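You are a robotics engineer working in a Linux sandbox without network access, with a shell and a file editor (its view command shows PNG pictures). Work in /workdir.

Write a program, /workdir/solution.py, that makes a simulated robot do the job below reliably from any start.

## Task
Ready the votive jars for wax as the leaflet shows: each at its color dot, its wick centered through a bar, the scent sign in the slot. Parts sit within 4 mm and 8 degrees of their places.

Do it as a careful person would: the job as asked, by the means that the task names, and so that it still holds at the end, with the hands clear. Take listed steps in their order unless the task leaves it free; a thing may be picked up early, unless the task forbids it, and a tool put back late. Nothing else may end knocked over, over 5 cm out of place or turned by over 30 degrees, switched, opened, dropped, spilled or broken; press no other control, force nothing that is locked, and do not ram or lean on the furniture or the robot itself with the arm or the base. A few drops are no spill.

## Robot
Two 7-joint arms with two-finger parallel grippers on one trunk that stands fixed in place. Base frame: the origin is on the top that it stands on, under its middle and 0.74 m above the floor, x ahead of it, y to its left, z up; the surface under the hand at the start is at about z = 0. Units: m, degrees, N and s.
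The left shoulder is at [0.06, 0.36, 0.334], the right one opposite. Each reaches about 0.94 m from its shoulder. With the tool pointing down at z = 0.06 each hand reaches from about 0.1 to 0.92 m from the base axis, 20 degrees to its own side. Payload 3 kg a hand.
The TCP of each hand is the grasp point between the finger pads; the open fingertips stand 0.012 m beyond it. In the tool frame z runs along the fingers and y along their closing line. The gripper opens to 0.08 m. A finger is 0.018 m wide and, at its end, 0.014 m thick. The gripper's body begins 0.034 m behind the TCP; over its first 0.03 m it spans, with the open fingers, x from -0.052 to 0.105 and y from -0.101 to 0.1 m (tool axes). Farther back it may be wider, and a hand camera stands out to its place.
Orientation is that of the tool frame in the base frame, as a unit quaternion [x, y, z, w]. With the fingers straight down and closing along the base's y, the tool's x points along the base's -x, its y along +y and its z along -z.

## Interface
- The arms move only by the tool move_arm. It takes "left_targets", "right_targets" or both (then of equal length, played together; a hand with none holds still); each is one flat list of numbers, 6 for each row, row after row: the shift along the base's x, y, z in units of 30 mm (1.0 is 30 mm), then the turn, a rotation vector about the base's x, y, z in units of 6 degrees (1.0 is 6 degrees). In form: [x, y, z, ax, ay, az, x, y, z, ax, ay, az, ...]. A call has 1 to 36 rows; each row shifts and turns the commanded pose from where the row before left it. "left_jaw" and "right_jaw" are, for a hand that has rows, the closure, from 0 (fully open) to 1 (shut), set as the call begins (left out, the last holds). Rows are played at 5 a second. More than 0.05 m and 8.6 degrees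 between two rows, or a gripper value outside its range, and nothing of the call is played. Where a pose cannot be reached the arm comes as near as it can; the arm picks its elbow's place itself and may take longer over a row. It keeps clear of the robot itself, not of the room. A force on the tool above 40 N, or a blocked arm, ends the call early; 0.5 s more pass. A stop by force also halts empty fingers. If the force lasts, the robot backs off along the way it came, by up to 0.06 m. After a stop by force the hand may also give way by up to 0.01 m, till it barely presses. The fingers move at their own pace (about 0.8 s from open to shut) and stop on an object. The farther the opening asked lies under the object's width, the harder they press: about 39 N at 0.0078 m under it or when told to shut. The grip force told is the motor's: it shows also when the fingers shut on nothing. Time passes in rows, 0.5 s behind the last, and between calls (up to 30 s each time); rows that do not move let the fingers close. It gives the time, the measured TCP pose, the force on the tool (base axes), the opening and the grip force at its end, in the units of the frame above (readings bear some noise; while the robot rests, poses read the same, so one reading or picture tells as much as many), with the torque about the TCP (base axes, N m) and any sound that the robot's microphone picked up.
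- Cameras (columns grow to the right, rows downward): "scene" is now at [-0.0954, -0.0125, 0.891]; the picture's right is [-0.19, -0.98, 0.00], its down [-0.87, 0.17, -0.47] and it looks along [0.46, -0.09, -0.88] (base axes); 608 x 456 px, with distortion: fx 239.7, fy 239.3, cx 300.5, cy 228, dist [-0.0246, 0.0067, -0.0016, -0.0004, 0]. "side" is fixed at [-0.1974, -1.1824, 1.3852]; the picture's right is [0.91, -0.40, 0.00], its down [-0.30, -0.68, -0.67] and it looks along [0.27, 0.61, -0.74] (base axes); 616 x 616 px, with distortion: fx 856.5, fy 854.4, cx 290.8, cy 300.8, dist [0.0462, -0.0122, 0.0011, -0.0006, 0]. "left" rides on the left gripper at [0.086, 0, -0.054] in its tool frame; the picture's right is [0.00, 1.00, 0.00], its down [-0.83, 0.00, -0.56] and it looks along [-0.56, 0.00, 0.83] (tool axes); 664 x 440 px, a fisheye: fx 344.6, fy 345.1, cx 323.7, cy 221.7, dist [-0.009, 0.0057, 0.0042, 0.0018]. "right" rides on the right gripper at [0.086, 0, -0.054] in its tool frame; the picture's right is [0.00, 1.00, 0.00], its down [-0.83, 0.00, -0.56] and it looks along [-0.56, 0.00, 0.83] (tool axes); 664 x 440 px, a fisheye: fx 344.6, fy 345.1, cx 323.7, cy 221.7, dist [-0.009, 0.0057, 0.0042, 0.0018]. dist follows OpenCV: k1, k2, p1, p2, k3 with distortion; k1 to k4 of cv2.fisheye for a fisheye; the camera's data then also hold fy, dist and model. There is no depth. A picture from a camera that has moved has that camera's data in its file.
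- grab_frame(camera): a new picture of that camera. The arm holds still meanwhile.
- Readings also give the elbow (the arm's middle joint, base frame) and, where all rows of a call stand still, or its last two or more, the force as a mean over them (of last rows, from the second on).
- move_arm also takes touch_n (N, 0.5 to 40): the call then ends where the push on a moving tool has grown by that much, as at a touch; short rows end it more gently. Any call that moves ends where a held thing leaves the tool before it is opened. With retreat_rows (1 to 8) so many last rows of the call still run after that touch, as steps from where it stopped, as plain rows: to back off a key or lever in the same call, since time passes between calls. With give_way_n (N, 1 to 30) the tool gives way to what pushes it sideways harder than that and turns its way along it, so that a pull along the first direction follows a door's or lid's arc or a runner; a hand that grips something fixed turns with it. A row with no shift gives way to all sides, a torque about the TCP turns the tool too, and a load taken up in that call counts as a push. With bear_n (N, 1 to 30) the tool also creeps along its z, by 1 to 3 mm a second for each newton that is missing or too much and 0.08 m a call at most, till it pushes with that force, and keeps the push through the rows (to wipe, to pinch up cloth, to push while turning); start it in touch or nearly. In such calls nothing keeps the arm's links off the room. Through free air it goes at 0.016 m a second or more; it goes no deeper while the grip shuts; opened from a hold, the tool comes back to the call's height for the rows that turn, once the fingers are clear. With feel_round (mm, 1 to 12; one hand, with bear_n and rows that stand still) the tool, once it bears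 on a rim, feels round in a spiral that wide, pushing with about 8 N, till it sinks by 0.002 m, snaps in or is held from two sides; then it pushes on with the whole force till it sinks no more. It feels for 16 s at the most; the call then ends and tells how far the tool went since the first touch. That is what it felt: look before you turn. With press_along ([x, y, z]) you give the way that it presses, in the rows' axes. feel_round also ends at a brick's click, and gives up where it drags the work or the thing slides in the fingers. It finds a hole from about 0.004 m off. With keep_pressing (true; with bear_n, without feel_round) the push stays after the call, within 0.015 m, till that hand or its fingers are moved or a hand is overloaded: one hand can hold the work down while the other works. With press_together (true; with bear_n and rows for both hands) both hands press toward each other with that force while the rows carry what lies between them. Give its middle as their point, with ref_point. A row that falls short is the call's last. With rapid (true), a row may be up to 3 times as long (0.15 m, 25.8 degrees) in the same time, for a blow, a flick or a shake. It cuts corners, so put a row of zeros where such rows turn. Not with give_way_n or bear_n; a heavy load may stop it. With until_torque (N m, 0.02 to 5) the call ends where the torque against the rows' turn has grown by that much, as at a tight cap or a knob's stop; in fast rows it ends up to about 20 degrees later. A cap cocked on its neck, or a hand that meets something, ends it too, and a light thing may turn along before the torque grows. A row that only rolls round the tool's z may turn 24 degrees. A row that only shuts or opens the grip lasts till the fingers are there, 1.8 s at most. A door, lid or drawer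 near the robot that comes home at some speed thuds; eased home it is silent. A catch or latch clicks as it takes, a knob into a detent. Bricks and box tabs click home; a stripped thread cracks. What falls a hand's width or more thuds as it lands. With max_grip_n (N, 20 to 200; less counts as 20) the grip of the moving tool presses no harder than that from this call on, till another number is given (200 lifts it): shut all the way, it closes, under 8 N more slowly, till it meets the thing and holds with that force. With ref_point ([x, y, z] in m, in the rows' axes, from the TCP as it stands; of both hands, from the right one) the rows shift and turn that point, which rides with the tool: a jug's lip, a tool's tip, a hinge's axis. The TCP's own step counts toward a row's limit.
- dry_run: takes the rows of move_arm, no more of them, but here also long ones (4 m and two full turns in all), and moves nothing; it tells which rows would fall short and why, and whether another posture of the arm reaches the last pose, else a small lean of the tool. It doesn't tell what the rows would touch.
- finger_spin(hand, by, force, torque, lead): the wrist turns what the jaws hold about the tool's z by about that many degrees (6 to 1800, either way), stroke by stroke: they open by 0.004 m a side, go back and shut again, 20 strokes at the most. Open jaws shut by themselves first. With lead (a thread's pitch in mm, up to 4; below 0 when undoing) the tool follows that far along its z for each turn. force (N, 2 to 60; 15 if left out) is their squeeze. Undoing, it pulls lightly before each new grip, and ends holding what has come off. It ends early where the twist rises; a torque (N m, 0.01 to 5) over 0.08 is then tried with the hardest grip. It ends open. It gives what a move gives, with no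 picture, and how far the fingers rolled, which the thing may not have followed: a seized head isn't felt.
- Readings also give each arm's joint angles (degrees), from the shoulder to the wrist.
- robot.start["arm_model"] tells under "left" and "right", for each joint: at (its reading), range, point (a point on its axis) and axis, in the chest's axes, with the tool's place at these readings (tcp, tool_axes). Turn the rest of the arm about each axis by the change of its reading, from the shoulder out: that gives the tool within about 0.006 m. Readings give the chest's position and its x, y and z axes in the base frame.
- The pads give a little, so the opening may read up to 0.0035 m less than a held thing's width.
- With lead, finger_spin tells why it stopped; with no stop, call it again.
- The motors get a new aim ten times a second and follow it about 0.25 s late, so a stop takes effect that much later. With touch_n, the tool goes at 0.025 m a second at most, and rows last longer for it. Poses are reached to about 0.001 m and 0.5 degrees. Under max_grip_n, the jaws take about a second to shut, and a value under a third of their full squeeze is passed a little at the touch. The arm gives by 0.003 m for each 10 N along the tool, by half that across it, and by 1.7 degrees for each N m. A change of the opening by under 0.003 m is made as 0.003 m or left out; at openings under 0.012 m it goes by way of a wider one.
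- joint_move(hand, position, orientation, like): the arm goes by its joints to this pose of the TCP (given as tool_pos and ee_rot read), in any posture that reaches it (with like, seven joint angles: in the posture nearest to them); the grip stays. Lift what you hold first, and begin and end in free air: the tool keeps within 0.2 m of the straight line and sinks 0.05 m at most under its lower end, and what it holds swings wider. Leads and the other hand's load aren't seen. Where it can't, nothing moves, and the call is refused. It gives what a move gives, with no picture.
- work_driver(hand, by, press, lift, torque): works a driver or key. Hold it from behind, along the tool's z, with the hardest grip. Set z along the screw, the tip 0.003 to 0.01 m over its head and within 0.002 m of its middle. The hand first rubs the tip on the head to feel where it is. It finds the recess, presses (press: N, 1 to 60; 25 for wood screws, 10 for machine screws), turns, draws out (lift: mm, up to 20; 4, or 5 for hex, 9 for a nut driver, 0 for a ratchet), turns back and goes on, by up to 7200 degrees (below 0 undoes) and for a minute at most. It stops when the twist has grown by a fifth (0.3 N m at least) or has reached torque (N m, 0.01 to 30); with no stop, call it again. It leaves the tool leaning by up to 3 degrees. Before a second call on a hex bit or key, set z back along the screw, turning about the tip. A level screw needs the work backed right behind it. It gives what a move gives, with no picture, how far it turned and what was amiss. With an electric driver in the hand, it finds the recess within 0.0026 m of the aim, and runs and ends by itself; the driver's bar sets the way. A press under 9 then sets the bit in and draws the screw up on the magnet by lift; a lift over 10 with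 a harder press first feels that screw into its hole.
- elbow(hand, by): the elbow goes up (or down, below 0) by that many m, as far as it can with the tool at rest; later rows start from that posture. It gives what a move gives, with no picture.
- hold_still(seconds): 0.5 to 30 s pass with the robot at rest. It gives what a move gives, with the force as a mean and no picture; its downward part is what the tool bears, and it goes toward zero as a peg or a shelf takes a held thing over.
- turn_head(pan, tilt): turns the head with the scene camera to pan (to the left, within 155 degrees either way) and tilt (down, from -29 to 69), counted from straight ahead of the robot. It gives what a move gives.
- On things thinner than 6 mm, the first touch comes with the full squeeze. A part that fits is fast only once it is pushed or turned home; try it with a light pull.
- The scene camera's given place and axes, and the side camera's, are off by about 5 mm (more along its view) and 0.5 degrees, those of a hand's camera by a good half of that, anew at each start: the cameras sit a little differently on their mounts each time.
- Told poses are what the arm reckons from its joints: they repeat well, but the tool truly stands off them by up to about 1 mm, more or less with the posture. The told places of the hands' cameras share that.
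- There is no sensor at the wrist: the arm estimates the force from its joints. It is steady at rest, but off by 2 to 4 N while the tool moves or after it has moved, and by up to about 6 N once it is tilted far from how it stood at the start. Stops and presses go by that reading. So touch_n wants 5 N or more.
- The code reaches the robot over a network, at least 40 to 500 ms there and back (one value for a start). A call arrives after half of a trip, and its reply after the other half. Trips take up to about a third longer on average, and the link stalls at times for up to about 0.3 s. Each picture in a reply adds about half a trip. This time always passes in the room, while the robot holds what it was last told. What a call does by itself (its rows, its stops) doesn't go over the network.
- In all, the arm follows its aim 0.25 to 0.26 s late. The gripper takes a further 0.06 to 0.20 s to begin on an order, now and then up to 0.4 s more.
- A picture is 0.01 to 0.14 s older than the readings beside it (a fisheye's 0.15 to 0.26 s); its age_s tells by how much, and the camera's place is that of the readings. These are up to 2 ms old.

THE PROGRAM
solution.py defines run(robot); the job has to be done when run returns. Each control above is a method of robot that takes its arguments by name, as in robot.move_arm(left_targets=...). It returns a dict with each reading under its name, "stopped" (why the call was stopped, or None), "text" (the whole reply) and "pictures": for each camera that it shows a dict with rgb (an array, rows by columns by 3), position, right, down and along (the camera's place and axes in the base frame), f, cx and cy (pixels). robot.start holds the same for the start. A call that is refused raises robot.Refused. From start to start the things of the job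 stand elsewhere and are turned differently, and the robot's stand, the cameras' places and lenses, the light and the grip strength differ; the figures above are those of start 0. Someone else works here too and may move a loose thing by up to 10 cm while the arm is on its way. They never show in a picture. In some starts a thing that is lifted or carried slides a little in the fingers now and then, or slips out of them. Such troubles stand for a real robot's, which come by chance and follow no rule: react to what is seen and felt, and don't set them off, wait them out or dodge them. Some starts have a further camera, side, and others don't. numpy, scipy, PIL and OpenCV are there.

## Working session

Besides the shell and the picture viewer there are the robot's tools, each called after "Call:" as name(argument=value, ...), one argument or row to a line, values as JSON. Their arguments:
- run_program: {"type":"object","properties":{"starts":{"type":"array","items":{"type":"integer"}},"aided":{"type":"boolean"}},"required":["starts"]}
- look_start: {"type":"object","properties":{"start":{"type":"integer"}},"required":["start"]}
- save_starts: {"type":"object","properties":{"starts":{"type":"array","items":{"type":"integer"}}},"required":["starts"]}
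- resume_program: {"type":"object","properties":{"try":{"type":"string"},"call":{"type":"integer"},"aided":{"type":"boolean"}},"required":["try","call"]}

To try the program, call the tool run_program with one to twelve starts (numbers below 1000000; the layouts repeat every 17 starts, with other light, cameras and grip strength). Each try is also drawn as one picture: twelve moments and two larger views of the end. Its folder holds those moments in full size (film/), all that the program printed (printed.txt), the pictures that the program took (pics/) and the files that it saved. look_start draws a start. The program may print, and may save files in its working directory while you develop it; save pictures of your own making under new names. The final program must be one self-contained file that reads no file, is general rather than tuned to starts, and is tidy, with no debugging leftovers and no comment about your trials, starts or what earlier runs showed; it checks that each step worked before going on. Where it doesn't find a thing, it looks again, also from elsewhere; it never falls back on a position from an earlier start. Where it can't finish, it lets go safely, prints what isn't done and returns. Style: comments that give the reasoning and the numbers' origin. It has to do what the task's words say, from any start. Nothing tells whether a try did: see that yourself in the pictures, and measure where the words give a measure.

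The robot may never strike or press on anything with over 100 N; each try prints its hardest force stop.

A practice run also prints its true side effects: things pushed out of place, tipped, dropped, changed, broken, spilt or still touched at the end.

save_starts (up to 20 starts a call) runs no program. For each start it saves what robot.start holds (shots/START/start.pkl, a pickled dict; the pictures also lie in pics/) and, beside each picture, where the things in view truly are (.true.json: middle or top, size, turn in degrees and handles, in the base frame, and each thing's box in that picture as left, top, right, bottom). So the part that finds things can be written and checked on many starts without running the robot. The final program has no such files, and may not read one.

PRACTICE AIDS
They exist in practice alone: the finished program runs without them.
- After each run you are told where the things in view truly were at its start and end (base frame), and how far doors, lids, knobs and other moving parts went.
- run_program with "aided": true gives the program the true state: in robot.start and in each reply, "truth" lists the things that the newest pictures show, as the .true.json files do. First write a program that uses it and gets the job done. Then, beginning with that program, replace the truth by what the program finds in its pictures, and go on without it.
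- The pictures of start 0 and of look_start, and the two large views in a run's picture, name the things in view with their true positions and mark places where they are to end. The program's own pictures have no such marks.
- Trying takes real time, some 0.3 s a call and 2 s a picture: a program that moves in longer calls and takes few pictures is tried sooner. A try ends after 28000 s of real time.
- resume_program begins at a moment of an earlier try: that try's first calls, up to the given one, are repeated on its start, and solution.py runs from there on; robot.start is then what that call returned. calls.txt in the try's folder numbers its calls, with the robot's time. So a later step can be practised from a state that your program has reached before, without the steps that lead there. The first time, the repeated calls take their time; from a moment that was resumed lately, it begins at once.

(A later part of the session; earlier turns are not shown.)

```bash
cd /workdir; cat src/60_bench.py
```

```text
# ----------------------------------------------------------------------------
# The bench: what is known about the things, and looking for them
# ----------------------------------------------------------------------------

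class Thing:
    def __init__(self, shape, pose):
        self.shape, self.pose = shape, pose
        self.is_vouched = False     # seen just now from several sides
        self.is_doubtful = False    # it may have fallen, so it isn't sure which way up it is

    def solids(self):
        return placed(self.shape.solids, self.pose)

    @property
    def middle(self):
        return apply(self.pose, self.shape.middle)

    @property
    def points(self):
        return apply(self.pose, self.shape.outline[:, POINT])


# A pose of an arm's tool for looking at something, and the direction of that look.
Viewpoint = collections.namedtuple("Viewpoint", "merit arm pose ray")

STOCK = {**dict.fromkeys(JARS.values(), 1), BLOCK: 1, SIGN: 1, BAR: 3, WICK: 3}
TABLE = box((-2, 2), (-2, 2), (-1, 0))
# Where things may be that have not been seen. The leaflet is 0.27 m high.
ANY_PART = box((-2, 2), (-2, 2), (-1, PARTS_HEIGHT))
ANY_LEAFLET = box((0.42, 2), (-2, 2), (-1, 0.28))
# The tray is screwed to the table, so the room is told from it: the wall, and a shelf on that.
BACK_WALL = [box((0.42, 2), (-2, 2), (-1, 2)), box((0.27, 2), (-2, 2), (0.76, 2))]
# The leaflet and the supplies stand behind the parts. One that isn't found keeps its side shut.
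PROPS = {LEAFLET: box((0.1, 0.45), (-0.4, 0.4), (0, 0.28)),
         WAX_BOX: box((0.26, 0.45), (0.3, 0.9), (0, 0.15)),
         TIN: box((0.29, 0.45), (-0.9, -0.3), (0, 0.12))}


class Bench:
    def __init__(self, robot):
        self.robot, self.readings = robot, robot.start
        self.arms = [Arm(self, hand) for hand in HANDS]
        self.things, self.unseen = [], []
        self.tray, self.lost, self.ever_lost, self.shut_off = None, [], set(), []
        self.known_ys = [y for arm in self.arms for y in (arm.pose[1, 3], arm.model.shoulder[1])]

    def other(self, arm):
        return self.arms[1 - self.arms.index(arm)]

    def all(self, shape):
        return [thing for thing in self.things if thing.shape is shape]

    @contextlib.contextmanager
    def imagining(self, things):
        """For planning ahead: as if these were the things on the table."""
        real, self.things = self.things, things
        try:
            yield
        finally:
            self.things = real

    def solids(self, but=()):
        return [solid for thing in self.things if thing not in but for solid in thing.solids()]

    def surroundings(self, but=()):
        """Everything but the arms. The room beside the table is unknown, so the arms keep
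        within a hand's width and a bit of where things or the robot are known to stand."""
        sides = [box((-2, 2), (max(self.known_ys) + 0.21, 3), (-1, 2)),
                 box((-2, 2), (-3, min(self.known_ys) - 0.24), (-1, 2))]
        wall = placed(BACK_WALL, self.tray.pose if self.tray else shift(0.3))
        return ([TABLE] + wall + sides + self.unseen + self.shut_off
                + placed(HEAD_POST, np.eye(4), 0.008) + self.solids(but))

    def obstacles(self, arm, but=(), parked=False):
        """What an arm has to keep clear of, with the other arm as it stands or parked."""
        other = self.other(arm)
        links = other.parked_solids if parked else other.own_solids()
        return (self.surroundings([*but, arm.load]) + placed(links, np.eye(4), 0.012)
                + placed(other.model.pedestal, np.eye(4), 0.005))

    def look_from(self, arm, pose):
        """A view from that pose of the tool or a little above, or None where there is no way."""
        self.other(arm).park()
        for rise in (0, 0.06):
            with contextlib.suppress(NoWay):
                arm.travel(shift(z=rise) @ pose, 0.0)
                return arm.look()
        return None

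    def overview(self, arm, offset=0.0):
        """From 0.44 m a picture spans the table's middle, or one side's back, far or near part."""
        side = arm.model.shoulder[1]
        places = ((0.34, 0, 34), (0.34, 1.3 * side, -16), (0.36, 1.15 * side, 14), (0.33, side, 42))
        poses = [arm.pose_to_see((x, y - np.sign(side) * offset, 0.44), 0, 0, pitch)
                 for x, y, pitch in places]
        views = [self.look_from(arm, pose) for pose in poses]
        return [view for view in views if view]

    def clear_the_view(self):
        """Both hands go straight up, then to their parking places, the outer one first."""
        for arm in self.arms:
            arm.slide(shift(z=max(0, 0.32 - arm.pose[2, 3])) @ arm.pose)
        arms = sorted(self.arms, key=lambda arm: -abs(arm.pose[1, 3]))
        try:
            arms[0].park()
        except NoWay:
            arms.reverse()
            arms[0].park()
        arms[1].park()

    def find_tray(self, arm, views):
        for offset in (0.1, -0.1, None):
            fits = [fit for view in views for fit in search(TRAY, [view], [])]
            if fits or offset is None:
                break
            views = self.overview(arm, offset)
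        if not fits:
            raise Trouble("the tray was not found")
        self.tray = Thing(TRAY, max(fits, key=evidence).pose)
        self.things.append(self.tray)

    def calibrate(self, arm, views):
        """Finds how the camera truly sits on its hand, from views of the tray from all round."""
        middle = apply(self.tray.pose, (0, 0, TRAY_TOP))
        reach, inward = heading(middle - arm.model.shoulder), -np.sign(arm.model.shoulder[1])
        close = [self.look_from(arm, arm.pose_to_see(middle, 0.27, reach + inward * yaw, pitch))
                 for yaw, pitch in ((-60, 30), (0, 0), (60, 30), (120, 20))]
        views = views + [view for view in close if view]
        # The tray's known height keeps the camera's distance from trading against it.
        fit = fit_outline(TRAY, self.tray.pose, views, [], np.array([.01, .01, 1e-5, .05, .05, 3]),
                          reaches=(10, 7, 4, 3, 2, 2), camera=arm.camera)
        if fit.sharp < 0.7:
            raise Trouble(f"the {arm.hand} camera's views of the tray do not agree")
        self.tray.pose = shift(*fit.pose[:2, 3]) @ turn("z", heading(fit.pose[:3, 0]))
        return views

    def find_leaflet(self, views):
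        """It stands behind the tray and faces the robot."""
        poses = np.array([self.tray.pose @ shift(x, y) @ turn("z", yaw)
                          for x in np.arange(0.08, 0.3, 0.015) for y in np.arange(-0.24, 0.25, 0.03)
                          for yaw in range(-32, 33, 4)])
        patches = [Patches(view, LEAFLET.colour, self.solids()) for view in views]
        best = poses[np.argsort(-colour_scores(LEAFLET, poses, patches, 0.01))[:6]]
        slack = flat_slack(LEAFLET, best[0], 0.012, 3)
        fit = fit_outline(LEAFLET, climb(LEAFLET, best, patches, slack), views,
                          self.solids(), slack)
        if is_sure(fit):
            self.things.append(Thing(LEAFLET, fit.pose))
        return is_sure(fit)

    def find_supplies(self, views):
        for shape in (WAX_BOX, TIN):
            zone = PROPS[shape].at(self.tray.pose)
            fits = search(shape, views, self.solids(),
                          area=lambda points: zone.distance(points) < 0.1)
            self.things += [Thing(shape, fit.pose) for fit in fits]
        self.shut_off = [zone.at(self.tray.pose) for shape, zone in PROPS.items()
                         if not self.all(shape)]

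    def find_sign_in_block(self, views):
        for block in self.all(BLOCK):
            pose = block.pose @ shift(z=SIGN_IN_BLOCK)
            fit = fit_outline(SIGN, pose, views, self.solids(), np.array([1e-3] * 3 + [1, 1, 1]))
            if fit.sharp > 0.4 and fit.colour > 0.1:
                return [at_height_of(pose, fit)]
        return []

    def missing(self):
        return {shape: count - len(self.all(shape)) for shape, count in STOCK.items()
                if len(self.all(shape)) < count}

    def add(self, shape, fits, views):
        for fit in fits:
            pose = fit.pose
            if shape is SIGN:
                pose = SIGN.nearest(sprig_up(pose, views, self.solids()), SIGN_FACING)
            self.things.append(Thing(shape, pose))
            self.things[-1].is_doubtful = shape in self.ever_lost or pose[2, 2] < 0.95
            self.known_ys += [pose[1, 3]] if shape.grips else []
            note('found', self.things[-1], fit)

    def add_missing(self, views, near=None):
        """Looks for what is missing on the table and, near a point, in any attitude."""
        for shape, count in self.missing().items():
            fits = self.find_sign_in_block(views) if shape is SIGN else []
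            fits = fits or search(shape, views, self.solids() + self.shut_off, count)
            poor = [fit for fit in fits if fit.sharp < 0.8 and near is not None]
            self.add(shape, [fit for fit in fits if fit.sharp >= 0.8 or near is None], views)
            if near is not None and shape in self.missing():
                # It may lie on the tray, or in or behind a jar.
                masks = self.solids([self.tray, *self.jars()])
                walls = [solid for jar in self.jars() for solid in placed(JAR_WALL, jar.pose)]
                fallen = search_anyhow(shape, views, [TABLE, *masks, *walls, *self.tray.solids()],
                                       masks, near)
                self.add(shape, sorted(poor + fallen, key=evidence)[-1:], views)

    def survey(self):
        """Finds the tray and all that stands round it; returns the tray's pose and the views."""
        self.things, self.tray, self.unseen = [], None, [ANY_PART, ANY_LEAFLET]
        self.clear_the_view()
        views, close = [], []
        for arm in self.arms[::-1]:
            own = self.overview(arm)
            if not self.tray:
                self.find_tray(arm, own)
            views += own
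            if not self.all(LEAFLET) and self.find_leaflet(views):
                self.unseen = [ANY_PART]
            close += self.calibrate(arm, own)[len(own):]
        for leaflet in self.all(LEAFLET):
            leaflet.pose = fit_outline(LEAFLET, leaflet.pose, views + close, self.tray.solids(),
                                       flat_slack(LEAFLET, leaflet.pose, 0.01, 2)).pose
        self.find_supplies(views)
        self.add_missing(views)
        self.unseen = []
        return self.tray.pose, views + close

    def screens_of(self, thing):
        """What can hide a thing. One that is in a jar shows through the jar's mouth."""
        middles = np.array([solid.pose[:3, 3] for solid in thing.solids()])
        around = [jar for jar in self.jars()
                  if jar is not thing and jar.solids()[0].distance(middles).min() < 0]
        return self.solids([thing] + around) + [
            solid for jar in around for solid in placed(JAR_WALL, jar.pose)]

    def viewpoints(self, thing):
        """Poses of the arms from which a thing would show, with the other arm parked."""
        points, result = apply(thing.pose, thing.shape.outline[::3, POINT]), []
        screens = self.screens_of(thing) + HEAD_POST
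        screens += [solid for arm in self.arms for solid in arm.model.pedestal]
        for arm in self.arms:
            reach = heading(thing.middle - arm.model.shoulder)
            poses = np.array([arm.pose_to_see(thing.middle, distance, reach + yaw, pitch)
                              for distance in (0.24, 0.3, 0.37) for pitch in (-20, 0, 20, 40)
                              for yaw in range(-150, 151, 25)])
            ease, gaps = arm.judge(poses, HAND_BODY + fingers(0), self.obstacles(arm, parked=True))
            for index in np.flatnonzero((gaps > 0.02) & (ease > 0.2)):
                eye = (poses[index] @ arm.mount)[:3, 3]
                share = 1 - hidden_from(eye, points, screens).mean()
                merit = share - norm(eye - thing.middle) - 0.2 * (1 - ease[index])
                result.append(Viewpoint(merit, arm, poses[index], unit(thing.middle - eye)))
        return result

    def views_of(self, thing, count):
        """Views of a thing, or of where it was, from directions far apart."""
        viewpoints, views = self.viewpoints(thing), []

        def merit(point):
            angles = [angle_between(point.ray, thing.middle - view.pose[:3, 3]) for view in views]
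            effort = apart(point.pose, point.arm.pose)[0] + (not self.other(point.arm).is_parked)
            return point.merit + min(angles + [50]) / 60 - 0.3 * effort

        for _ in range(count):
            tries = (self.look_from(point.arm, point.pose)
                     for point in sorted(viewpoints, key=merit, reverse=True)[:6])
            views += map(self.trued, itertools.islice(filter(None, tries), 1))
        return views

    def refit(self, thing, views):
        """Fits a thing anew where it should be, and keeps the pose if the fit is sure."""
        shape, pose, solids = thing.shape, thing.pose, self.screens_of(thing)
        # What a view leaves open, such as a thin thing's distance, stays as it was known.
        fit = fit_outline(shape, pose, views, solids, flat_slack(shape, pose, 0.0015, 1.5),
                          reaches=(6, 4, 3, 2))
        note('', first := fit) if 0 else (first := fit)
        if fit.sharp < 0.85:
            moved_fit = follow(shape, pose, views, solids, flat_slack(shape, pose, 0.005, 5))
            moved_fit = settled(shape, likeliest(fit, moved_fit), views, solids)
            fit = moved_fit if quality(moved_fit) > 0.95 else fit
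        if is_sure(fit):
            thing.pose = shape.nearest(at_height_of(pose, fit).pose, pose)
        note('refit', thing, first, '' if fit is first else fit, '' if is_sure(fit) else 'GONE' if is_gone(fit) else 'UNSURE')
        return fit

    def lose(self, thing):
        self.things.remove(thing)
        self.lost.append(thing)
        self.ever_lost.add(thing.shape)

    def check(self, things, views, strict=False):
        """Refits the things that the views should show; tells whether none of them is lost.

        A thing is lost if it is plainly gone. With strict, any doubt is enough, unless
        it has just been seen from several sides.
        """
        count = len(self.lost)
        for thing in things:
            near = [view for view in views if norm(thing.middle - view.pose[:3, 3]) < 0.45]
            shows = near and rate(thing.shape, thing.pose, near, self.screens_of(thing)).points > 20
            must_show = strict and not thing.is_vouched
            if shows or must_show:
                fit = self.refit(thing, near or views)
                if not is_sure(fit) and (must_show or is_gone(fit)):
                    self.lose(thing)
        return len(self.lost) == count

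    def parts(self):
        return [thing for thing in self.things if thing.shape.grips]

    def jars(self):
        return [thing for thing in self.things if thing.shape in JARS.values()]

    def is_over_tray(self, point):
        return self.tray.solids()[0].distance(np.r_[point[:2], TRAY_TOP / 2]) < 0

    def on_table(self):
        return [thing for thing in self.parts() if not self.is_over_tray(thing.middle)]

    def tray_shift(self, view):
        """How the tray stands in a close view, against where the survey has it."""
        fit = fit_outline(TRAY, self.tray.pose, [view], self.solids([self.tray]),
                          np.array([0.001, 0.001, 0.0005, 0.05, 0.05, 0.1]))
        note('tray', fit, np.round((fit.pose - self.tray.pose)[:3, 3] * 1000, 1))
        is_clear = fit.sharp > 0.6 and fit.points > 25
        return fit.pose @ inverse(self.tray.pose) if is_clear else np.eye(4)

    def trued(self, view):
        """The view, placed by the tray in it, so that the arm's own error drops out."""
        back = inverse(self.tray_shift(view))
        view.told, view.screens = back @ view.told, placed(view.screens, back)
        return view

    def look_round(self, thing):
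        """Looks from four sides at a thing or its last place, for all that may have moved."""
        views = self.views_of(thing, 4)
        if not views:
            return
        self.check([other for other in self.parts() if norm(other.middle - thing.middle) < 0.2],
                   views)
        for each in list(self.lost):
            if each.shape in self.missing() and is_sure(self.refit(each, views)):
                each.is_vouched = True
                self.lost.remove(each)
                self.things.append(each)
        self.add_missing(views, thing.middle)

    def find_lost(self):
        """Looks for missing parts round where they were, then on the tray, then all over."""
        for arm in self.arms:
            arm.rise_clear()
        self.unseen = [ANY_PART]
        while self.lost:
            thing = self.lost[0]
            if thing.shape in self.missing():
                self.look_round(thing)
            self.lost = [each for each in self.lost if each is not thing]
        for offset in (0.12, None, -0.08, 0):
            if self.missing() and offset is None:
                self.look_round(self.tray)
            elif self.missing():
                self.add_missing([view for arm in self.arms for view in self.overview(arm, offset)])
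        self.unseen = []
```

```bash
cd /workdir; cat src/70_handling.py src/80_job.py
```

```text
# ----------------------------------------------------------------------------
# Taking a thing and putting it down
# ----------------------------------------------------------------------------

RUN_UP = 0.008          # how far behind a thing the fingers come down to push it
FINGER_ROOM = 0.009     # the least by which open fingers are wider than the thing
# Where a thing is tried, in mm from its place along its own x and y, till it goes in.
TRIES = ((0, 0), (0, 0), (2, 0), (-2, 0), (0, 1.5), (0, -1.5))
# The slot is 1 mm wider than the sign, which is no more than the arm's scatter. So each try
# of the sign is a series of light dips, this many mm to its side.
DIPS = (0, 0.4, -0.4, 0.8, -0.8, 1.2, -1.2, 1.6, -1.6)
SEATED = 0.006          # after a touch the hand gives way by up to 4 mm; a rim is 10 mm higher

# A move of a thing to a goal: the arm, its tool's pose where it takes the thing, and the width
# held. With no width, the shut fingers push the thing along the table.
Plan = collections.namedtuple("Plan", "cost thing goal arm pick width")


def free_height(shape, pose, obstacles):
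    """How far above a pose a thing is 0.01 m clear of all that it stands in or beside."""
    heights = np.arange(0.01, 0.13, 0.002)
    gaps = clearance(np.array([shift(z=height) @ pose for height in heights]), shape.solids,
                     obstacles, 0.012)
    return heights[gaps < 0.0095].max(initial=0.008) + 0.002


def widest_opening(pose, width, obstacles):
    """Fingers that open wider forgive more, as far as there is room."""
    poses = np.array([pose @ shift(z=-HOVER * share) for share in (0, 0.3, 0.6, 1)])
    tightest = clearance(poses, fingers(width + FINGER_ROOM), obstacles, 0.004).min()
    for room in (0.022, 0.015):
        if clearance(poses, fingers(width + room), obstacles, 0.004).min() > tightest - 0.0005:
            return width + room
    return width + FINGER_ROOM


def grip_costs(arm, shape, pose, obstacles, wanted=True):
    """For each wanted grip and each spin of a thing at a pose: the cost and the tool's pose."""
    poses = pose @ shape.spins @ np.array([grip.pose for grip in shape.grips])[:, None]
    widths = np.array([grip.width for grip in shape.grips])
    costs = np.full(poses.shape[:2], np.inf)
    rise = free_height(shape, pose, obstacles)
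    for width in np.unique(widths):
        index = (widths == width) & wanted
        costs[index] = arm.grade(poses[index].reshape(-1, 4, 4), width + FINGER_ROOM, obstacles,
                                 rise).reshape(-1, len(shape.spins))
    # Other things being equal, the camera stays toward the shoulder, with the wrist unwound.
    outward = unit((pose[:3, 3] - arm.model.shoulder) * (1, 1, 0))
    return costs + 0.1 * (1 + poses[:, :, :3, 0] @ outward), poses


def between_pads(held, grip):
    """A thing's pose in the tool frame once the pads have squared and centred it."""
    pitch = heading((held[:3, :3] @ grip[:3, :3])[[2, 0], 2])
    return shift(*apply(held, grip[:3, 3]) * (1, 0, 1)) @ turn("y", pitch) @ inverse(grip)


def pushing_poses(thing, direction):
    """The tool's poses behind a flat thing: square to it, the shut fingers 2 mm off the table."""
    poses = tool_poses([(*thing.middle[:2], 0.002, heading(direction) + yaw, pitch, 0)
                        for yaw in range(0, 360, 90) for pitch in (0, -25, 25, -50, 50)])
    tips = apply(poses, np.concatenate([solid.pose[:3, 3] + solid.samples @ solid.pose[:3, :3].T
                                        for solid in fingers(0)[:2]])) - poses[:, None, :3, 3]
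    back = ((thing.middle - thing.points) @ direction).max() + (tips @ direction).max(1) + RUN_UP
    poses[:, :3, 3] -= np.outer(back, direction) + np.outer(tips[:, :, 2].min(1), UP)
    return poses


def way_down(rise):
    """A thing's poses, from its place, on the way down from just above the entry."""
    # The joints' friction sets the tool aside by up to 1 mm, alike all the way down.
    # So each short stretch measures it, and the next one makes up for it.
    # The last ones are for a thing that sits higher in the fingers than it seemed.
    return [shift(z=height) for height in (rise - 0.004, rise - 0.007, -0.002, -0.007, -0.02)]


def way_into_slot(end, lean):
    """The sign's poses on its way into a slot that has no chamfer and 1 mm to spare at each end.

    Leaning, it has the corner under the fingers go in first, well inside the slot, while the
    other stays 1.5 mm or more over the rim. The first is pushed to the slot's end, and from
    0.5 mm short of that the other is sure to fit.
    """
    corner, rim = shift(end * SIGN_LENGTH / 2), TRAY_TOP - SLOT_FLOOR
    dipped = rim - np.clip(SIGN_LENGTH * math.sin(math.radians(lean)) - 0.0015, 0.004, 0.007)
    inside, pushed, home = (-0.003, 0.003, 0.0025) if lean else (0, 0, 0)
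    steps = ((inside, rim + 0.007, lean), (inside, rim + 0.004, lean), (inside, dipped, lean),
             (pushed, dipped, lean), (home, rim - 0.008, 0), (home, -0.007, 0))
    return np.array([shift(end * along, 0, height) @ corner @ turn("y", end * angle)
                     @ inverse(corner) for along, height, angle in steps])


class Handler:
    def __init__(self, bench):
        self.bench = bench
        self.failed_picks = []

    def plans(self, things, goals, crowd=()):
        """The ways to move one of these things of a kind to one of the goals, best first.

        The crowd are further solids that may stand round when the thing is taken.
        """
        bench, shape, plans = self.bench, things[0].shape, []
        own_costs = np.array([grip.cost for grip in shape.grips])
        for arm in bench.arms:
            picks = {thing: grip_costs(arm, shape, thing.pose,
                                       [*bench.obstacles(arm, [thing], parked=True), *crowd])
                     for thing in things}
            wanted = np.any([np.isfinite(costs) for costs, _ in picks.values()], (0, 2))
            obstacles = bench.obstacles(arm, things, parked=True)
            # Changing arms takes time, since the other one has to make way.
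            extra = own_costs + (0 if bench.other(arm).is_parked else 0.4)
            for goal in goals if wanted.any() else []:
                placing, _ = grip_costs(arm, shape, goal, obstacles, wanted)
                placing = np.min([np.roll(placing, -spin, 1) + cost
                                  for spin, cost in enumerate(shape.spin_costs)], 0)
                for thing, (picking, poses) in picks.items():
                    costs = extra[:, None] + picking + placing + self.mistrust(poses)
                    plans += [Plan(costs[i].min(), thing, goal, arm, poses[i, costs[i].argmin()],
                                   shape.grips[i].width)
                              for i in np.argsort(costs.min(1))[:2] if np.isfinite(costs[i].min())]
        return sorted(plans, key=lambda plan: plan.cost)

    def mistrust(self, poses):
        """What has just gone wrong is tried again only when there is little else."""
        return sum(1.5 * (norm((poses - pick)[..., :3, 3]) < 0.02)
                   * (np.abs(poses - pick)[..., :3, :3].max((-1, -2)) < 0.4)
                   for pick in self.failed_picks)

    def taking_cost(self, thing):
        return min(grip_costs(arm, thing.shape, thing.pose,
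                              self.bench.obstacles(arm, [thing], parked=True))[0].min()
                   for arm in self.bench.arms)

    def ways_to_push(self, thing):
        """Pushes of a thing that lies on the table, toward a place where a hand can take it."""
        bench, shape, plans = self.bench, thing.shape, []
        heights = thing.points[:, 2]
        if shape not in (BAR, SIGN) or heights.min() > 0.004 or heights.max() > 0.04:
            return []
        lengths = np.array([0, 0.015, 0.03, 0.05, 0.07, 0.09, 0.115, 0.14, 0.17, 0.2])
        with bench.imagining([each for each in bench.things if each is not thing]):
            for side in range(0, 360, 90):
                direction = turn("z", heading(thing.pose[:3, 0]) + side)[:3, 0]
                way = np.array([shift(*length * direction) for length in lengths])
                gaps = clearance(way @ thing.pose, shape.solids, bench.surroundings()[1:], 0.005)
                way = way[np.minimum.accumulate(gaps) > gaps[0] - 0.001]
                onward = [self.taking_cost(Thing(shape, step @ thing.pose)) + 10 * length
                          for step, length in zip(way, lengths)]
                last, poses = np.argmin(onward), pushing_poses(thing, direction)
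                for arm in bench.arms if last else []:
                    obstacles = bench.obstacles(arm, parked=True)
                    costs = np.maximum.accumulate([arm.grade(step @ poses, 0, obstacles, 0)
                                                   for step in way[:last + 1]])
                    costs += onward[last] + np.abs(poses[:, 2, 0]) + self.mistrust(poses)
                    # Where the hand can't go all the way in one posture, it goes a part.
                    plans += [Plan(costs[end].min() + 30 * (lengths[last] - lengths[end]), thing,
                                   way[end] @ thing.pose, arm, poses[costs[end].argmin()], 0)
                              for end in range(1, last + 1) if np.isfinite(costs[end].min())]
        return sorted(plans, key=lambda plan: plan.cost)

    def table_goals(self, thing, rests, avoid=()):
        """Poses of a thing at the roomiest places on the table, near ones preferred."""
        bench, goals = self.bench, []
        grid = np.array([(x, y, 0.02) for x in np.arange(0.14, 0.6, 0.02)
                         for y in np.arange(min(bench.known_ys), max(bench.known_ys), 0.02)])
        solids = bench.surroundings([thing])[1:] + [
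            solid for arm in bench.arms for solid in arm.model.pedestal]
        room = np.min([solid.distance(grid) for solid in solids], 0)
        merit = np.minimum(room, 0.13) - 0.1 * norm(grid - thing.middle)
        merit[(room < 0.065) | (norm(grid - thing.middle) < 0.04)] = -np.inf
        for other in avoid:
            merit[norm(grid - other.middle) < 0.2] = -np.inf
        for _ in range(6):
            if np.isinf(merit.max()):
                break
            spot = grid[merit.argmax()]
            merit[norm(grid - spot) < 0.09] = -np.inf
            for rest in rests:
                centred = shift(*-apply(rest.pose, thing.shape.middle)[:2]) @ rest.pose
                goals += [shift(*spot[:2]) @ turn("z", yaw) @ centred
                          for yaw in range(0, rest.period or 1, 45)]
        return goals

    def move(self, plans):
        """Carries out the first of the plans for which the arm has a way; tells if it had one."""
        for plan in plans[:8]:
            note('plan', plan.thing.shape.name, round(plan.cost, 2), plan.arm.hand, states_of(plan.pick)[0], '->', plan.goal[:3, 3])
            self.failed_picks.append(plan.pick)
            try:
                taken = self.take(plan) if plan.width else self.push(plan)
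            except NoWay as e:
                note('noway', e)
                continue
            if taken:
                self.put(plan.arm, plan.goal)
                self.failed_picks.pop()
            return True
        return False

    def push(self, plan):
        bench, arm, thing = self.bench, plan.arm, plan.thing
        planned, way = thing.pose, (plan.goal - thing.pose)[:3, 3]
        bench.other(arm).park()
        arm.travel(plan.pick @ shift(z=-HOVER), 0.0)
        if not (bench.check([thing], [arm.look()], strict=True)
                and thing.shape.error(thing.pose, planned)[0] < 0.004):
            return
        arm.slide(plan.pick, 0.006, touch_n=TOUCH)
        if apart(arm.pose, plan.pick)[0] < 0.003:
            arm.slide(shift(*way + RUN_UP * unit(way)) @ plan.pick, 0.005, touch_n=TOUCH)
            thing.pose, thing.is_vouched = plan.goal, False
        arm.slide(arm.pose @ shift(z=-HOVER), 0.012)
        bench.check([thing], [arm.look()], strict=True)

    def take(self, plan):
        """Takes the thing up. Returns False if it was not as the plan has it."""
        bench, arm, thing = self.bench, plan.arm, plan.thing
        shape, planned = thing.shape, thing.pose
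        grip = inverse(planned) @ plan.pick
        bench.other(arm).park()
        obstacles = bench.obstacles(arm, [thing])
        rise = free_height(shape, planned, obstacles)
        arm.travel(plan.pick @ shift(z=-HOVER), widest_opening(plan.pick, plan.width, obstacles))
        if not arm.reaches(np.array([plan.pick, shift(z=rise) @ plan.pick])):
            raise NoWay(f"the {arm.hand} arm would fall short of the {shape.name}")
        for back in (HOVER, 0):
            view = arm.look()
            others = [other for other in bench.on_table() if back and other is not thing]
            seen = [bench.check([thing], [view], strict=back > 0), bench.check(others, [view])]
            distance, angle = shape.error(thing.pose, planned)
            if not all(seen) or distance > 0.006 or angle > 8:
                return False
            pick = shape.nearest(thing.pose, planned) @ grip
            if apart(arm.pose, pick @ shift(z=-back))[0] > 0.002:
                arm.slide(pick @ shift(z=-back))
            if back:
                arm.way_out = arm.pose
                if arm.slide(pick, 0.006, touch_n=TOUCH) and apart(arm.pose, pick)[0] > 0.005:
                    bench.lose(thing)
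                    raise Trouble(f"the fingers met something on their way to the {shape.name}")
        # Bar and sign may be held far off their middles; glass and wax get the lightest grip.
        arm.set_fingers(0, max_grip_n=200 if shape in (BAR, SIGN) else 20)
        arm.load, arm.width, arm.source = thing, plan.width, thing.pose
        for each in bench.things:
            each.is_vouched = False
        arm.grip = between_pads(inverse(arm.pose) @ shape.nearest(thing.pose, planned), grip)
        note('held', arm.grip @ grip, arm.opening)
        if not arm.holds():
            raise Trouble(f"the fingers shut to {1000 * arm.opening:.0f} mm on the {shape.name}")
        arm.way_out = None
        arm.slide(shift(z=rise) @ arm.pose, 0.006)
        self.see_load(arm)
        return True

    def see_load(self, arm):
        """Looks how the thing sits in the fingers; returns the view and how far it has slid."""
        thing = arm.load
        if thing.shape is SIGN:
            # Right over a slot, the dark sign's end can't be told from the dark slot's.
            asides = arm.pose @ [shift(y=-0.009), shift(y=0.009)]
            _, gaps = arm.judge(asides, arm.carried(), self.bench.obstacles(arm))
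            if gaps.max() > 0.002:
                arm.slide(asides[gaps.argmax()])
        view = arm.look()
        if not arm.holds():
            raise Trouble(f"the {thing.shape.name} slipped out of the fingers")
        expected = arm.pose @ arm.grip
        fit = fit_held(thing.shape, expected, arm.pose, view, self.bench.solids([thing]))
< truncated lines 272-362 >
...np.isinf(cost):
            return
        bench.other(arm).park()
        arm.travel(pose @ shift(z=-HOVER), 0.0)
        if bench.check([jar], [arm.look()], strict=True):
            arm.way_out = arm.pose
            arm.feel_down([shift(*(jar.middle - pose[:3, 3])[:2]) @ pose])
            is_open = (arm.pose - pose)[2, 3] < 0.005
            arm.come_out()
            if is_open != (jar.pose[2, 2] > 0):
                jar.pose = jar.pose @ shift(z=JAR_HEIGHT) @ turn("y", 180)
            jar.is_doubtful = not is_open
            note('mouth', jar, is_open)

    def let_go(self, arm):
        thing, obstacles = arm.load, self.bench.obstacles(arm)
        thing.pose, arm.load = arm.pose @ arm.grip, None
        arm.set_fingers(widest_opening(arm.pose, arm.width, obstacles))
        arm.way_out = arm.pose @ shift(z=-HOVER)
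        arm.come_out()

    def set_down(self, arm):
        """Lowers what the fingers still hold onto whatever is below, and lets go."""
        thing = arm.load
        if not thing:
            return
        if arm.holds():
            arm.slide(shift(z=-arm.pose[2, 3]) @ arm.pose, 0.004, touch_n=TOUCH)
        self.let_go(arm)
        # It is sought below where it left the fingers.
        thing.pose = shift(z=-thing.pose[2, 3]) @ thing.pose
        self.bench.lose(thing)

    def empty_hand(self, arm):
        """Puts a load on a free place, else where it came from, else down where it is."""
        if arm.holds():
            arm.come_out()
            rests = sorted(arm.load.shape.rests, key=lambda rest: rest.steps)
            goals = [goal for rest in rests for goal in self.table_goals(arm.load, [rest])]
            for goal in goals + [arm.source]:
                with contextlib.suppress(NoWay):
                    self.put(arm, goal)
                    return
        self.set_down(arm)


# ----------------------------------------------------------------------------
# The job
# ----------------------------------------------------------------------------

MOST_STEPS, MOST_TROUBLES = 40, 10      # ten steps and a last look do it when all goes well
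RIGHTING = 4                            # a cost; an easy move costs under 1, a tight one about 3

STAGES = {**dict.fromkeys(JARS.values(), 0), WICK: 1, BAR: 2, SIGN: 3}     # the leaflet's order

Seat = collections.namedtuple("Seat", "name shape pose stage")


def seats_on(tray, views):
    """The leaflet's steps: jars at their dots, a wick in each, a bar over each, the sign."""
    ys = RECESS_SPACING * np.array([1, 0, -1])
    dots = apply(tray, [(DOT_X, y, TRAY_TOP) for y in ys])
    shown = [(view, view.project(dots)) for view in views]
    votes = {colour: sum(view.inside(pixels) * sample(view.maps[colour], pixels)
                         for view, pixels in shown) for colour in COLOURS}
    colours = max(itertools.permutations(COLOURS),
                  key=lambda order: sum(votes[colour][i] for i, colour in enumerate(order)))
    seats = []
    for colour, y in zip(colours, ys):
        jar = tray @ shift(0, y, RECESS_FLOOR)
        seats += [Seat(f"{colour} jar at its dot", JARS[colour], jar, 0),
                  Seat(f"wick in the {colour} jar", WICK, jar @ shift(z=JAR_FLOOR), 1),
                  Seat(f"bar on the {colour} jar", BAR, jar @ shift(z=JAR_HEIGHT - BAR_NOTCH), 2)]
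    slot = tray @ shift(SLOT_X, 0, SLOT_FLOOR) @ SIGN_FACING
    return sorted(seats + [Seat("sign in the slot", SIGN, slot, 3)], key=lambda seat: seat.stage)


class Job:
    def __init__(self, robot):
        self.bench = Bench(robot)
        self.handler = Handler(self.bench)
        self.seats, self.foreseen_things = [], []
        self.mishaps = (Trouble, robot.Refused)

    def occupant(self, seat):
        for thing in self.bench.all(seat.shape):
            distance, angle = seat.shape.error(thing.pose, seat.pose)
            if distance < 0.003 and angle < 6:
                return thing
        return None

    def open_seats(self):
        return [seat for seat in self.seats if not self.occupant(seat)]

    def loose(self, shape):
        seated = [self.occupant(seat) for seat in self.seats]
        return [thing for thing in self.bench.all(shape) if thing not in seated]

    def goals(self, shape):
        """The open seats for a shape or, while none is open, all of them."""
        return ([seat.pose for seat in self.open_seats() if seat.shape is shape]
                or [seat.pose for seat in self.seats if seat.shape is shape])

    def ways_to_seat(self, things, crowd=()):
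        """What has fallen over is better stood up first, to be taken anew with a surer grip."""
        shape = things[0].shape
        plans = [plan._replace(cost=plan.cost + RIGHTING * shape.rest_of(plan.thing.pose).steps)
                 for plan in self.handler.plans(things, self.goals(shape), crowd)]
        return sorted(plans, key=lambda plan: plan.cost)

    def ways_to_rest(self, thing, steps, avoid=()):
        """Moves to a free place on the table, to lie so many regrips from the usual way."""
        rests = [rest for rest in thing.shape.rests if rest.steps == steps]
        return self.handler.plans([thing], self.handler.table_goals(thing, rests, avoid))

    def later_cost(self, shape, pose):
        """What it will cost to seat a thing from a pose, if it is the last of its stage."""
        stage = STAGES[shape]
        gone = [seat.shape for seat in self.seats if seat.stage <= stage]
        things = [thing for thing in self.bench.things if thing.shape not in gone]
        things += [Thing(seat.shape, seat.pose) for seat in self.seats if seat.stage < stage]
        crowd = [solid for seat in self.seats if seat.stage == stage
                 for solid in placed(seat.shape.solids, seat.pose)]
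        with self.bench.imagining(things):
            plans = self.ways_to_seat([Thing(shape, pose)], crowd)
        return plans[0].cost if plans else np.inf

    def onward_cost(self, thing, pose):
        """What it will cost to go on with a thing that has been set aside to a pose."""
        shape, steps = thing.shape, thing.shape.rest_of(pose).steps
        with self.bench.imagining([each for each in self.bench.things if each is not thing]):
            plans = self.ways_to_rest(Thing(shape, pose), steps - 1) if steps else []
            return plans[0].cost + steps if plans else self.later_cost(shape, pose)

    def ways_aside(self, thing, avoid=()):
        """Moves to a free place on the table that bring a thing nearer to its seat."""
        for steps in range(thing.shape.rest_of(thing.pose).steps + 1):
            plans, onward = self.ways_to_rest(thing, steps, avoid), {}
            for plan in plans:
                # Planning onward is slow, so it ends once there are a few good places.
                if id(plan.goal) not in onward and np.isfinite([*onward.values()]).sum() < 4:
                    onward[id(plan.goal)] = self.onward_cost(thing, plan.goal)
            plans = [plan._replace(cost=plan.cost + onward[id(plan.goal)]) for plan in plans
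                     if np.isfinite(onward.get(id(plan.goal), np.inf))]
            if plans:
                return sorted(plans, key=lambda plan: plan.cost)
        return []

    def over(self, shape, pose):
        """The parts that a shape would meet on its way straight up from a pose."""
        poses = np.array([shift(z=height) @ pose for height in np.arange(0, 0.1, 0.008)])
        return [thing for thing in self.bench.parts()
                if clearance(poses, shape.solids, thing.solids(), 0.01).min() < 0.002]

    def in_the_way(self, seat):
        """The parts that are in or over a seat, apart from those that it rests on."""
        below = [self.occupant(other) for other in self.seats if other.stage < seat.stage]
        return [thing for thing in self.over(seat.shape, seat.pose) if thing not in below]

    def burden(self, thing):
        """The parts that are in or on a thing, and would come up with it."""
        return [other for other in self.over(thing.shape, thing.pose)
                if STAGES[other.shape] > STAGES[thing.shape]
                and other.middle[2] > thing.middle[2] - 0.005]

    def hemming(self, thing):
        """As few parts as have to go before a hand can get at a thing; None if that won't do."""
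        def is_free(gone):
            with self.bench.imagining([each for each in self.bench.things if each not in gone]):
                return (np.isfinite(self.handler.taking_cost(thing))
                        or self.handler.ways_to_push(thing))

        gone = [] if is_free([]) else [other for other in self.bench.parts() if other is not thing]
        if not is_free(gone):
            return None
        # What lies lowest in a stack is the most work to move, so it is the first to be spared.
        for other in sorted(gone, key=lambda other: (STAGES[other.shape],
                                                     -norm(other.middle - thing.middle))):
            fewer = [each for each in gone if each is not other]
            gone = fewer if is_free(fewer) else gone
        return gone + [each for other in gone + [thing] for each in self.burden(other)
                       if each is not thing]

    def ways_to_free(self, thing):
        """Moves that set a thing aside, or push it out, or take away what hems it in."""
        hemming = self.hemming(thing)
        if hemming == []:
            return self.ways_aside(thing) or self.handler.ways_to_push(thing)
        tries = (self.ways_aside(other, [thing])
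                 for other in hemming or [] if not self.burden(other))
        return next(filter(None, tries), [])

    def ways_ahead(self, stage):
        """What the hand could hardly get at beside the filled tray is moved while it can."""
        for shape in dict.fromkeys(seat.shape for seat in self.open_seats()):
            for thing in self.loose(shape):
                if thing in self.foreseen_things:
                    continue
                cost, is_due = self.later_cost(shape, thing.pose), STAGES[shape] == stage
                if cost > 3: note('later', thing.shape.name, thing.middle, round(cost, 2))
                if np.isinf(cost):
                    plans = (is_due and self.ways_to_fill([thing])) or self.ways_to_free(thing)
                else:
                    plans = [plan for plan in self.ways_aside(thing) if plan.cost < cost
                             ] if cost > 4.5 and not is_due else []
                if plans:
                    return plans
                self.foreseen_things.append(thing)
        return []

    def ways_to_fill(self, things):
        """Moves of one of these things of a kind to a seat that nothing else is in the way of."""
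        blockers = {id(seat.pose): self.in_the_way(seat) for seat in self.open_seats()
                    if seat.shape is things[0].shape}
        return [plan for plan in self.ways_to_seat(things)
                if set(blockers[id(plan.goal)]) <= {plan.thing} and not self.burden(plan.thing)]

    def next_plans(self):
        """The moves that may come next, best first."""
        stage = self.open_seats()[0].stage
        plans = self.ways_ahead(stage)
        if plans:
            return plans
        seats = [seat for seat in self.open_seats() if seat.stage == stage]
        kinds = [self.loose(shape) for shape in dict.fromkeys(seat.shape for seat in seats)]
        plans = [plan for things in kinds if things for plan in self.ways_to_fill(things)]
        if plans and min(plan.cost for plan in plans) > RIGHTING:
            plans += [plan for thing in itertools.chain(*kinds)
                      if thing.shape.rest_of(thing.pose).steps for plan in self.ways_aside(thing)]
        # The topmost of what is in the way goes first.
        hindering = sorted((thing for seat in seats for thing in self.in_the_way(seat)),
                           key=lambda thing: -thing.middle[2])
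        for thing in itertools.chain(hindering, *kinds):
            plans = plans or self.ways_to_free(thing)
        return sorted(plans, key=lambda plan: plan.cost)

    def inspect(self):
        """Looks at the finished tray from several sides; tells whether all is still in place."""
        bench = self.bench
        views = bench.views_of(self.occupant(self.seats[-1]), 3)
        is_seen = bool(views) and bench.check(bench.parts(), views, strict=True)
        return is_seen and not self.open_seats()

    def step(self):
        """Does the next thing that is needed; tells whether the job is done."""
        bench = self.bench
        if not self.seats:
            self.seats = seats_on(*bench.survey())
            if bench.missing():
                bench.find_lost()
        for arm in bench.arms:
            if arm.load:
                self.handler.empty_hand(arm)
        if bench.lost or any(not self.loose(seat.shape) for seat in self.open_seats()[:1]):
            bench.find_lost()
        for jar in bench.jars():
            if jar.is_doubtful and abs(jar.pose[2, 2]) > 0.98:
                with contextlib.suppress(NoWay):
                    self.handler.feel_mouth(jar)
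        if not self.open_seats():
            return self.inspect()
        plans = self.next_plans()
        if not self.handler.move(plans):
            # What seems out of reach may have been seen wrongly, so it is looked for anew.
            seat = self.open_seats()[0]
            for thing in [plans[0].thing] if plans else self.loose(seat.shape):
                bench.lose(thing)
            raise Trouble(f"no way was found to put the {seat.name}")
        return False

    def work(self):
        troubles = 0
        for _ in range(MOST_STEPS):
            try:
                if self.step():
                    return
            except self.mishaps as trouble:
                note('TROUBLE', trouble)
                troubles += 1
                if troubles > MOST_TROUBLES:
                    raise
                print(f"Trying again, since {trouble}.")
        raise Trouble("too many moves were needed")

    def stand_clear(self):
        """Empties the hands and takes them away from the work."""
        for arm in sorted(self.bench.arms, key=lambda arm: arm.is_parked):
            try:
                if arm.load:
                    self.handler.empty_hand(arm)
            except self.mishaps:
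                self.handler.set_down(arm)
            with contextlib.suppress(*self.mishaps):
                arm.rise_clear()
                arm.park()


def run(robot):
    job = Job(robot)
    try:
        job.work()
    except Exception as reason:     # whatever went wrong, the hands have to let go safely
        print(f"Giving up, since {reason}.")
    job.stand_clear()
    undone = [seat.name for seat in job.open_seats()] if job.seats else ["all of the job"]
    print(f"Not done: {', '.join(undone)}." if undone else "The jars are ready for wax.")
```

```bash
cd /workdir; ls runs/036_start106 runs/036_start106/film runs/036_start110 runs/036_start100; ls runs/036_start106/pics | wc -l; wc -l runs/036_start106/calls.txt; cat runs/036_start100/*.txt | head -20
```

```text
runs/036_start100:
pics
printed.txt
solution.py

runs/036_start106:
calls.txt
film
film.png
pics
printed.txt
solution.py

runs/036_start106/film:
00_0s.png
01_23s.png
02_49s.png
03_142s.png
04_179s.png
05_226s.png
06_284s.png
07_361s.png
08_451s.png
09_624s.png
10_772s.png
11_954s.png

runs/036_start110:
calls.txt
film
film.png
pics
printed.txt
solution.py
202
550 runs/036_start106/calls.txt
```

```bash
cd /workdir; sed -n 268,365p src/70_handling.py
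```

```text
        if not arm.holds():
            raise Trouble(f"the {thing.shape.name} slipped out of the fingers")
        expected = arm.pose @ arm.grip
        fit = fit_held(thing.shape, expected, arm.pose, view, self.bench.solids([thing]))
        thing.pose = thing.shape.nearest(fit.pose, expected)
        note('load', thing, fit, 'SLID' if thing.shape.error(thing.pose, expected)[0] > .002 else '', inverse(arm.pose) @ thing.pose @ inverse(arm.grip), round(arm.opening, 4))
        arm.grip = inverse(arm.pose) @ thing.pose
        return view, thing.shape.error(thing.pose, expected)

    def bring_over(self, arm, goal):
        """Carries the load to just above the goal; returns the goal as turned, and the height."""
        shape = arm.load.shape
        obstacles = self.bench.obstacles(arm)
        rise = free_height(shape, goal, obstacles)
        poses = goal @ shape.spins @ inverse(arm.grip)
        costs = arm.grade(poses, arm.width + FINGER_ROOM, obstacles, rise, planning=False)
        costs += shape.spin_costs + [apart(pose, arm.pose)[1] / 300 for pose in poses]
        for index in np.argsort(costs)[:min(4, np.isfinite(costs).sum())]:
            with contextlib.suppress(NoWay):
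                arm.travel(shift(z=rise) @ poses[index])
                return goal @ shape.spins[index], rise
        raise NoWay(f"the {shape.name} can't be brought to its place as it is held")

    def work_into_slot(self, arm, aim):
        to_tool = inverse(arm.grip)
        # Edge-on, a turn of several degrees in the fingers can escape the camera.
        for lean in (10, 7, 4, 0):
            track = aim @ way_into_slot(np.sign(to_tool[0, 3]) or 1, lean)
            ease, gaps = arm.judge(track[:-1] @ to_tool, HAND_BODY, self.bench.obstacles(arm))
            if gaps.min() > 0.001 and ease.min() > -0.1:
                break
        note('lean', lean, ease.min(), gaps.min())
        for dip in DIPS:
            poses = track @ shift(y=dip / 1000) @ to_tool
            if arm.feel_down(poses[:3]):
                # A corner is in. The way goes on from where the slot's end stops it.
                arm.feel_down(poses[3:4])
                shortfall = (arm.pose - poses[3])[:3, 3] @ aim[:3, 0]
                note('shortfall', round(shortfall * 1000, 1))
                arm.feel_down(shift(*shortfall * aim[:3, 0]) @ poses[4:])
                return
            arm.slide(shift(z=0.005) @ arm.pose)
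            if not arm.holds():
                return

    def lower(self, arm, aim, rise):
        """Lowers the load till it touches; returns by how much it stays above its aim."""
        arm.way_out = shift(z=rise) @ aim @ inverse(arm.grip)
        if arm.load.shape is SIGN and self.bench.is_over_tray(aim[:3, 3]):
            self.work_into_slot(arm, aim)
        else:
            arm.feel_down(way_down(rise) @ aim @ inverse(arm.grip))
        return (arm.pose @ arm.grip - aim)[2, 3]

    def put(self, arm, goal):
        bench, thing = self.bench, arm.load
        for count, offset in enumerate(TRIES):
            for _ in range(4):
                aim, rise = self.bring_over(arm, goal)
                view, (distance, angle) = self.see_load(arm)
                if distance < 0.003 and angle < 3:
                    break
            as_seen = bench.tray_shift(view) @ aim if bench.is_over_tray(aim[:3, 3]) else aim
            short = self.lower(arm, as_seen @ shift(*0.001 * np.array(offset)), rise)
            # A wick or a bar can be caught only 35 mm or more up, so less than
            # that is a slide in the fingers, which the camera may miss.
            is_down = short < (0.02 if thing.shape in (WICK, BAR) else SEATED)
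            if is_down and thing.shape is WICK and short > 0.002 and not count:
                # Its tab is then farther along the line of sight, and may have missed the
                # well in the jar's floor. Let go on that well's rim, the wick would tip.
                arm.grip = inverse(arm.pose) @ shift(z=0.001 - short) @ arm.pose @ arm.grip
                note('rehang', short)
            elif is_down or not arm.holds():
                break
            arm.come_out()
        else:
            raise Trouble(f"the {thing.shape.name} stops {1000 * short:.0f} mm above its place")
        if short > 0.001 and arm.holds():
            arm.slide(shift(z=-min(short, 0.003)) @ arm.pose, 0.002)
        self.let_go(arm)
        thing.pose, view = aim, bench.trued(arm.look())
        bench.check([thing], [view], strict=True)
        bench.check([other for other in bench.parts() if other is not thing
                     and norm(other.middle - thing.middle) < 0.04], [view])

    def feel_mouth(self, jar):
        """A glass jar looks much alike from both ends, so shut fingers feel which one is up."""
        bench = self.bench
        # The tips, 0.012 m beyond the TCP, are sent 0.01 m deep; half of that shows a mouth.
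        poses = tool_poses([(*jar.middle + (JAR_HEIGHT / 2 + 0.002) * UP, yaw, 0, 0)
                            for yaw in range(0, 360, 15)])
        costs = [(cost, arm, pose) for arm in bench.arms for cost, pose in zip(
            arm.grade(poses, 0, bench.obstacles(arm, [jar], parked=True), 0), poses)]
        cost, arm, pose = min(costs, key=lambda each: each[0])
        if np.isinf(cost):
            return
        bench.other(arm).park()
        arm.travel(pose @ shift(z=-HOVER), 0.0)
```

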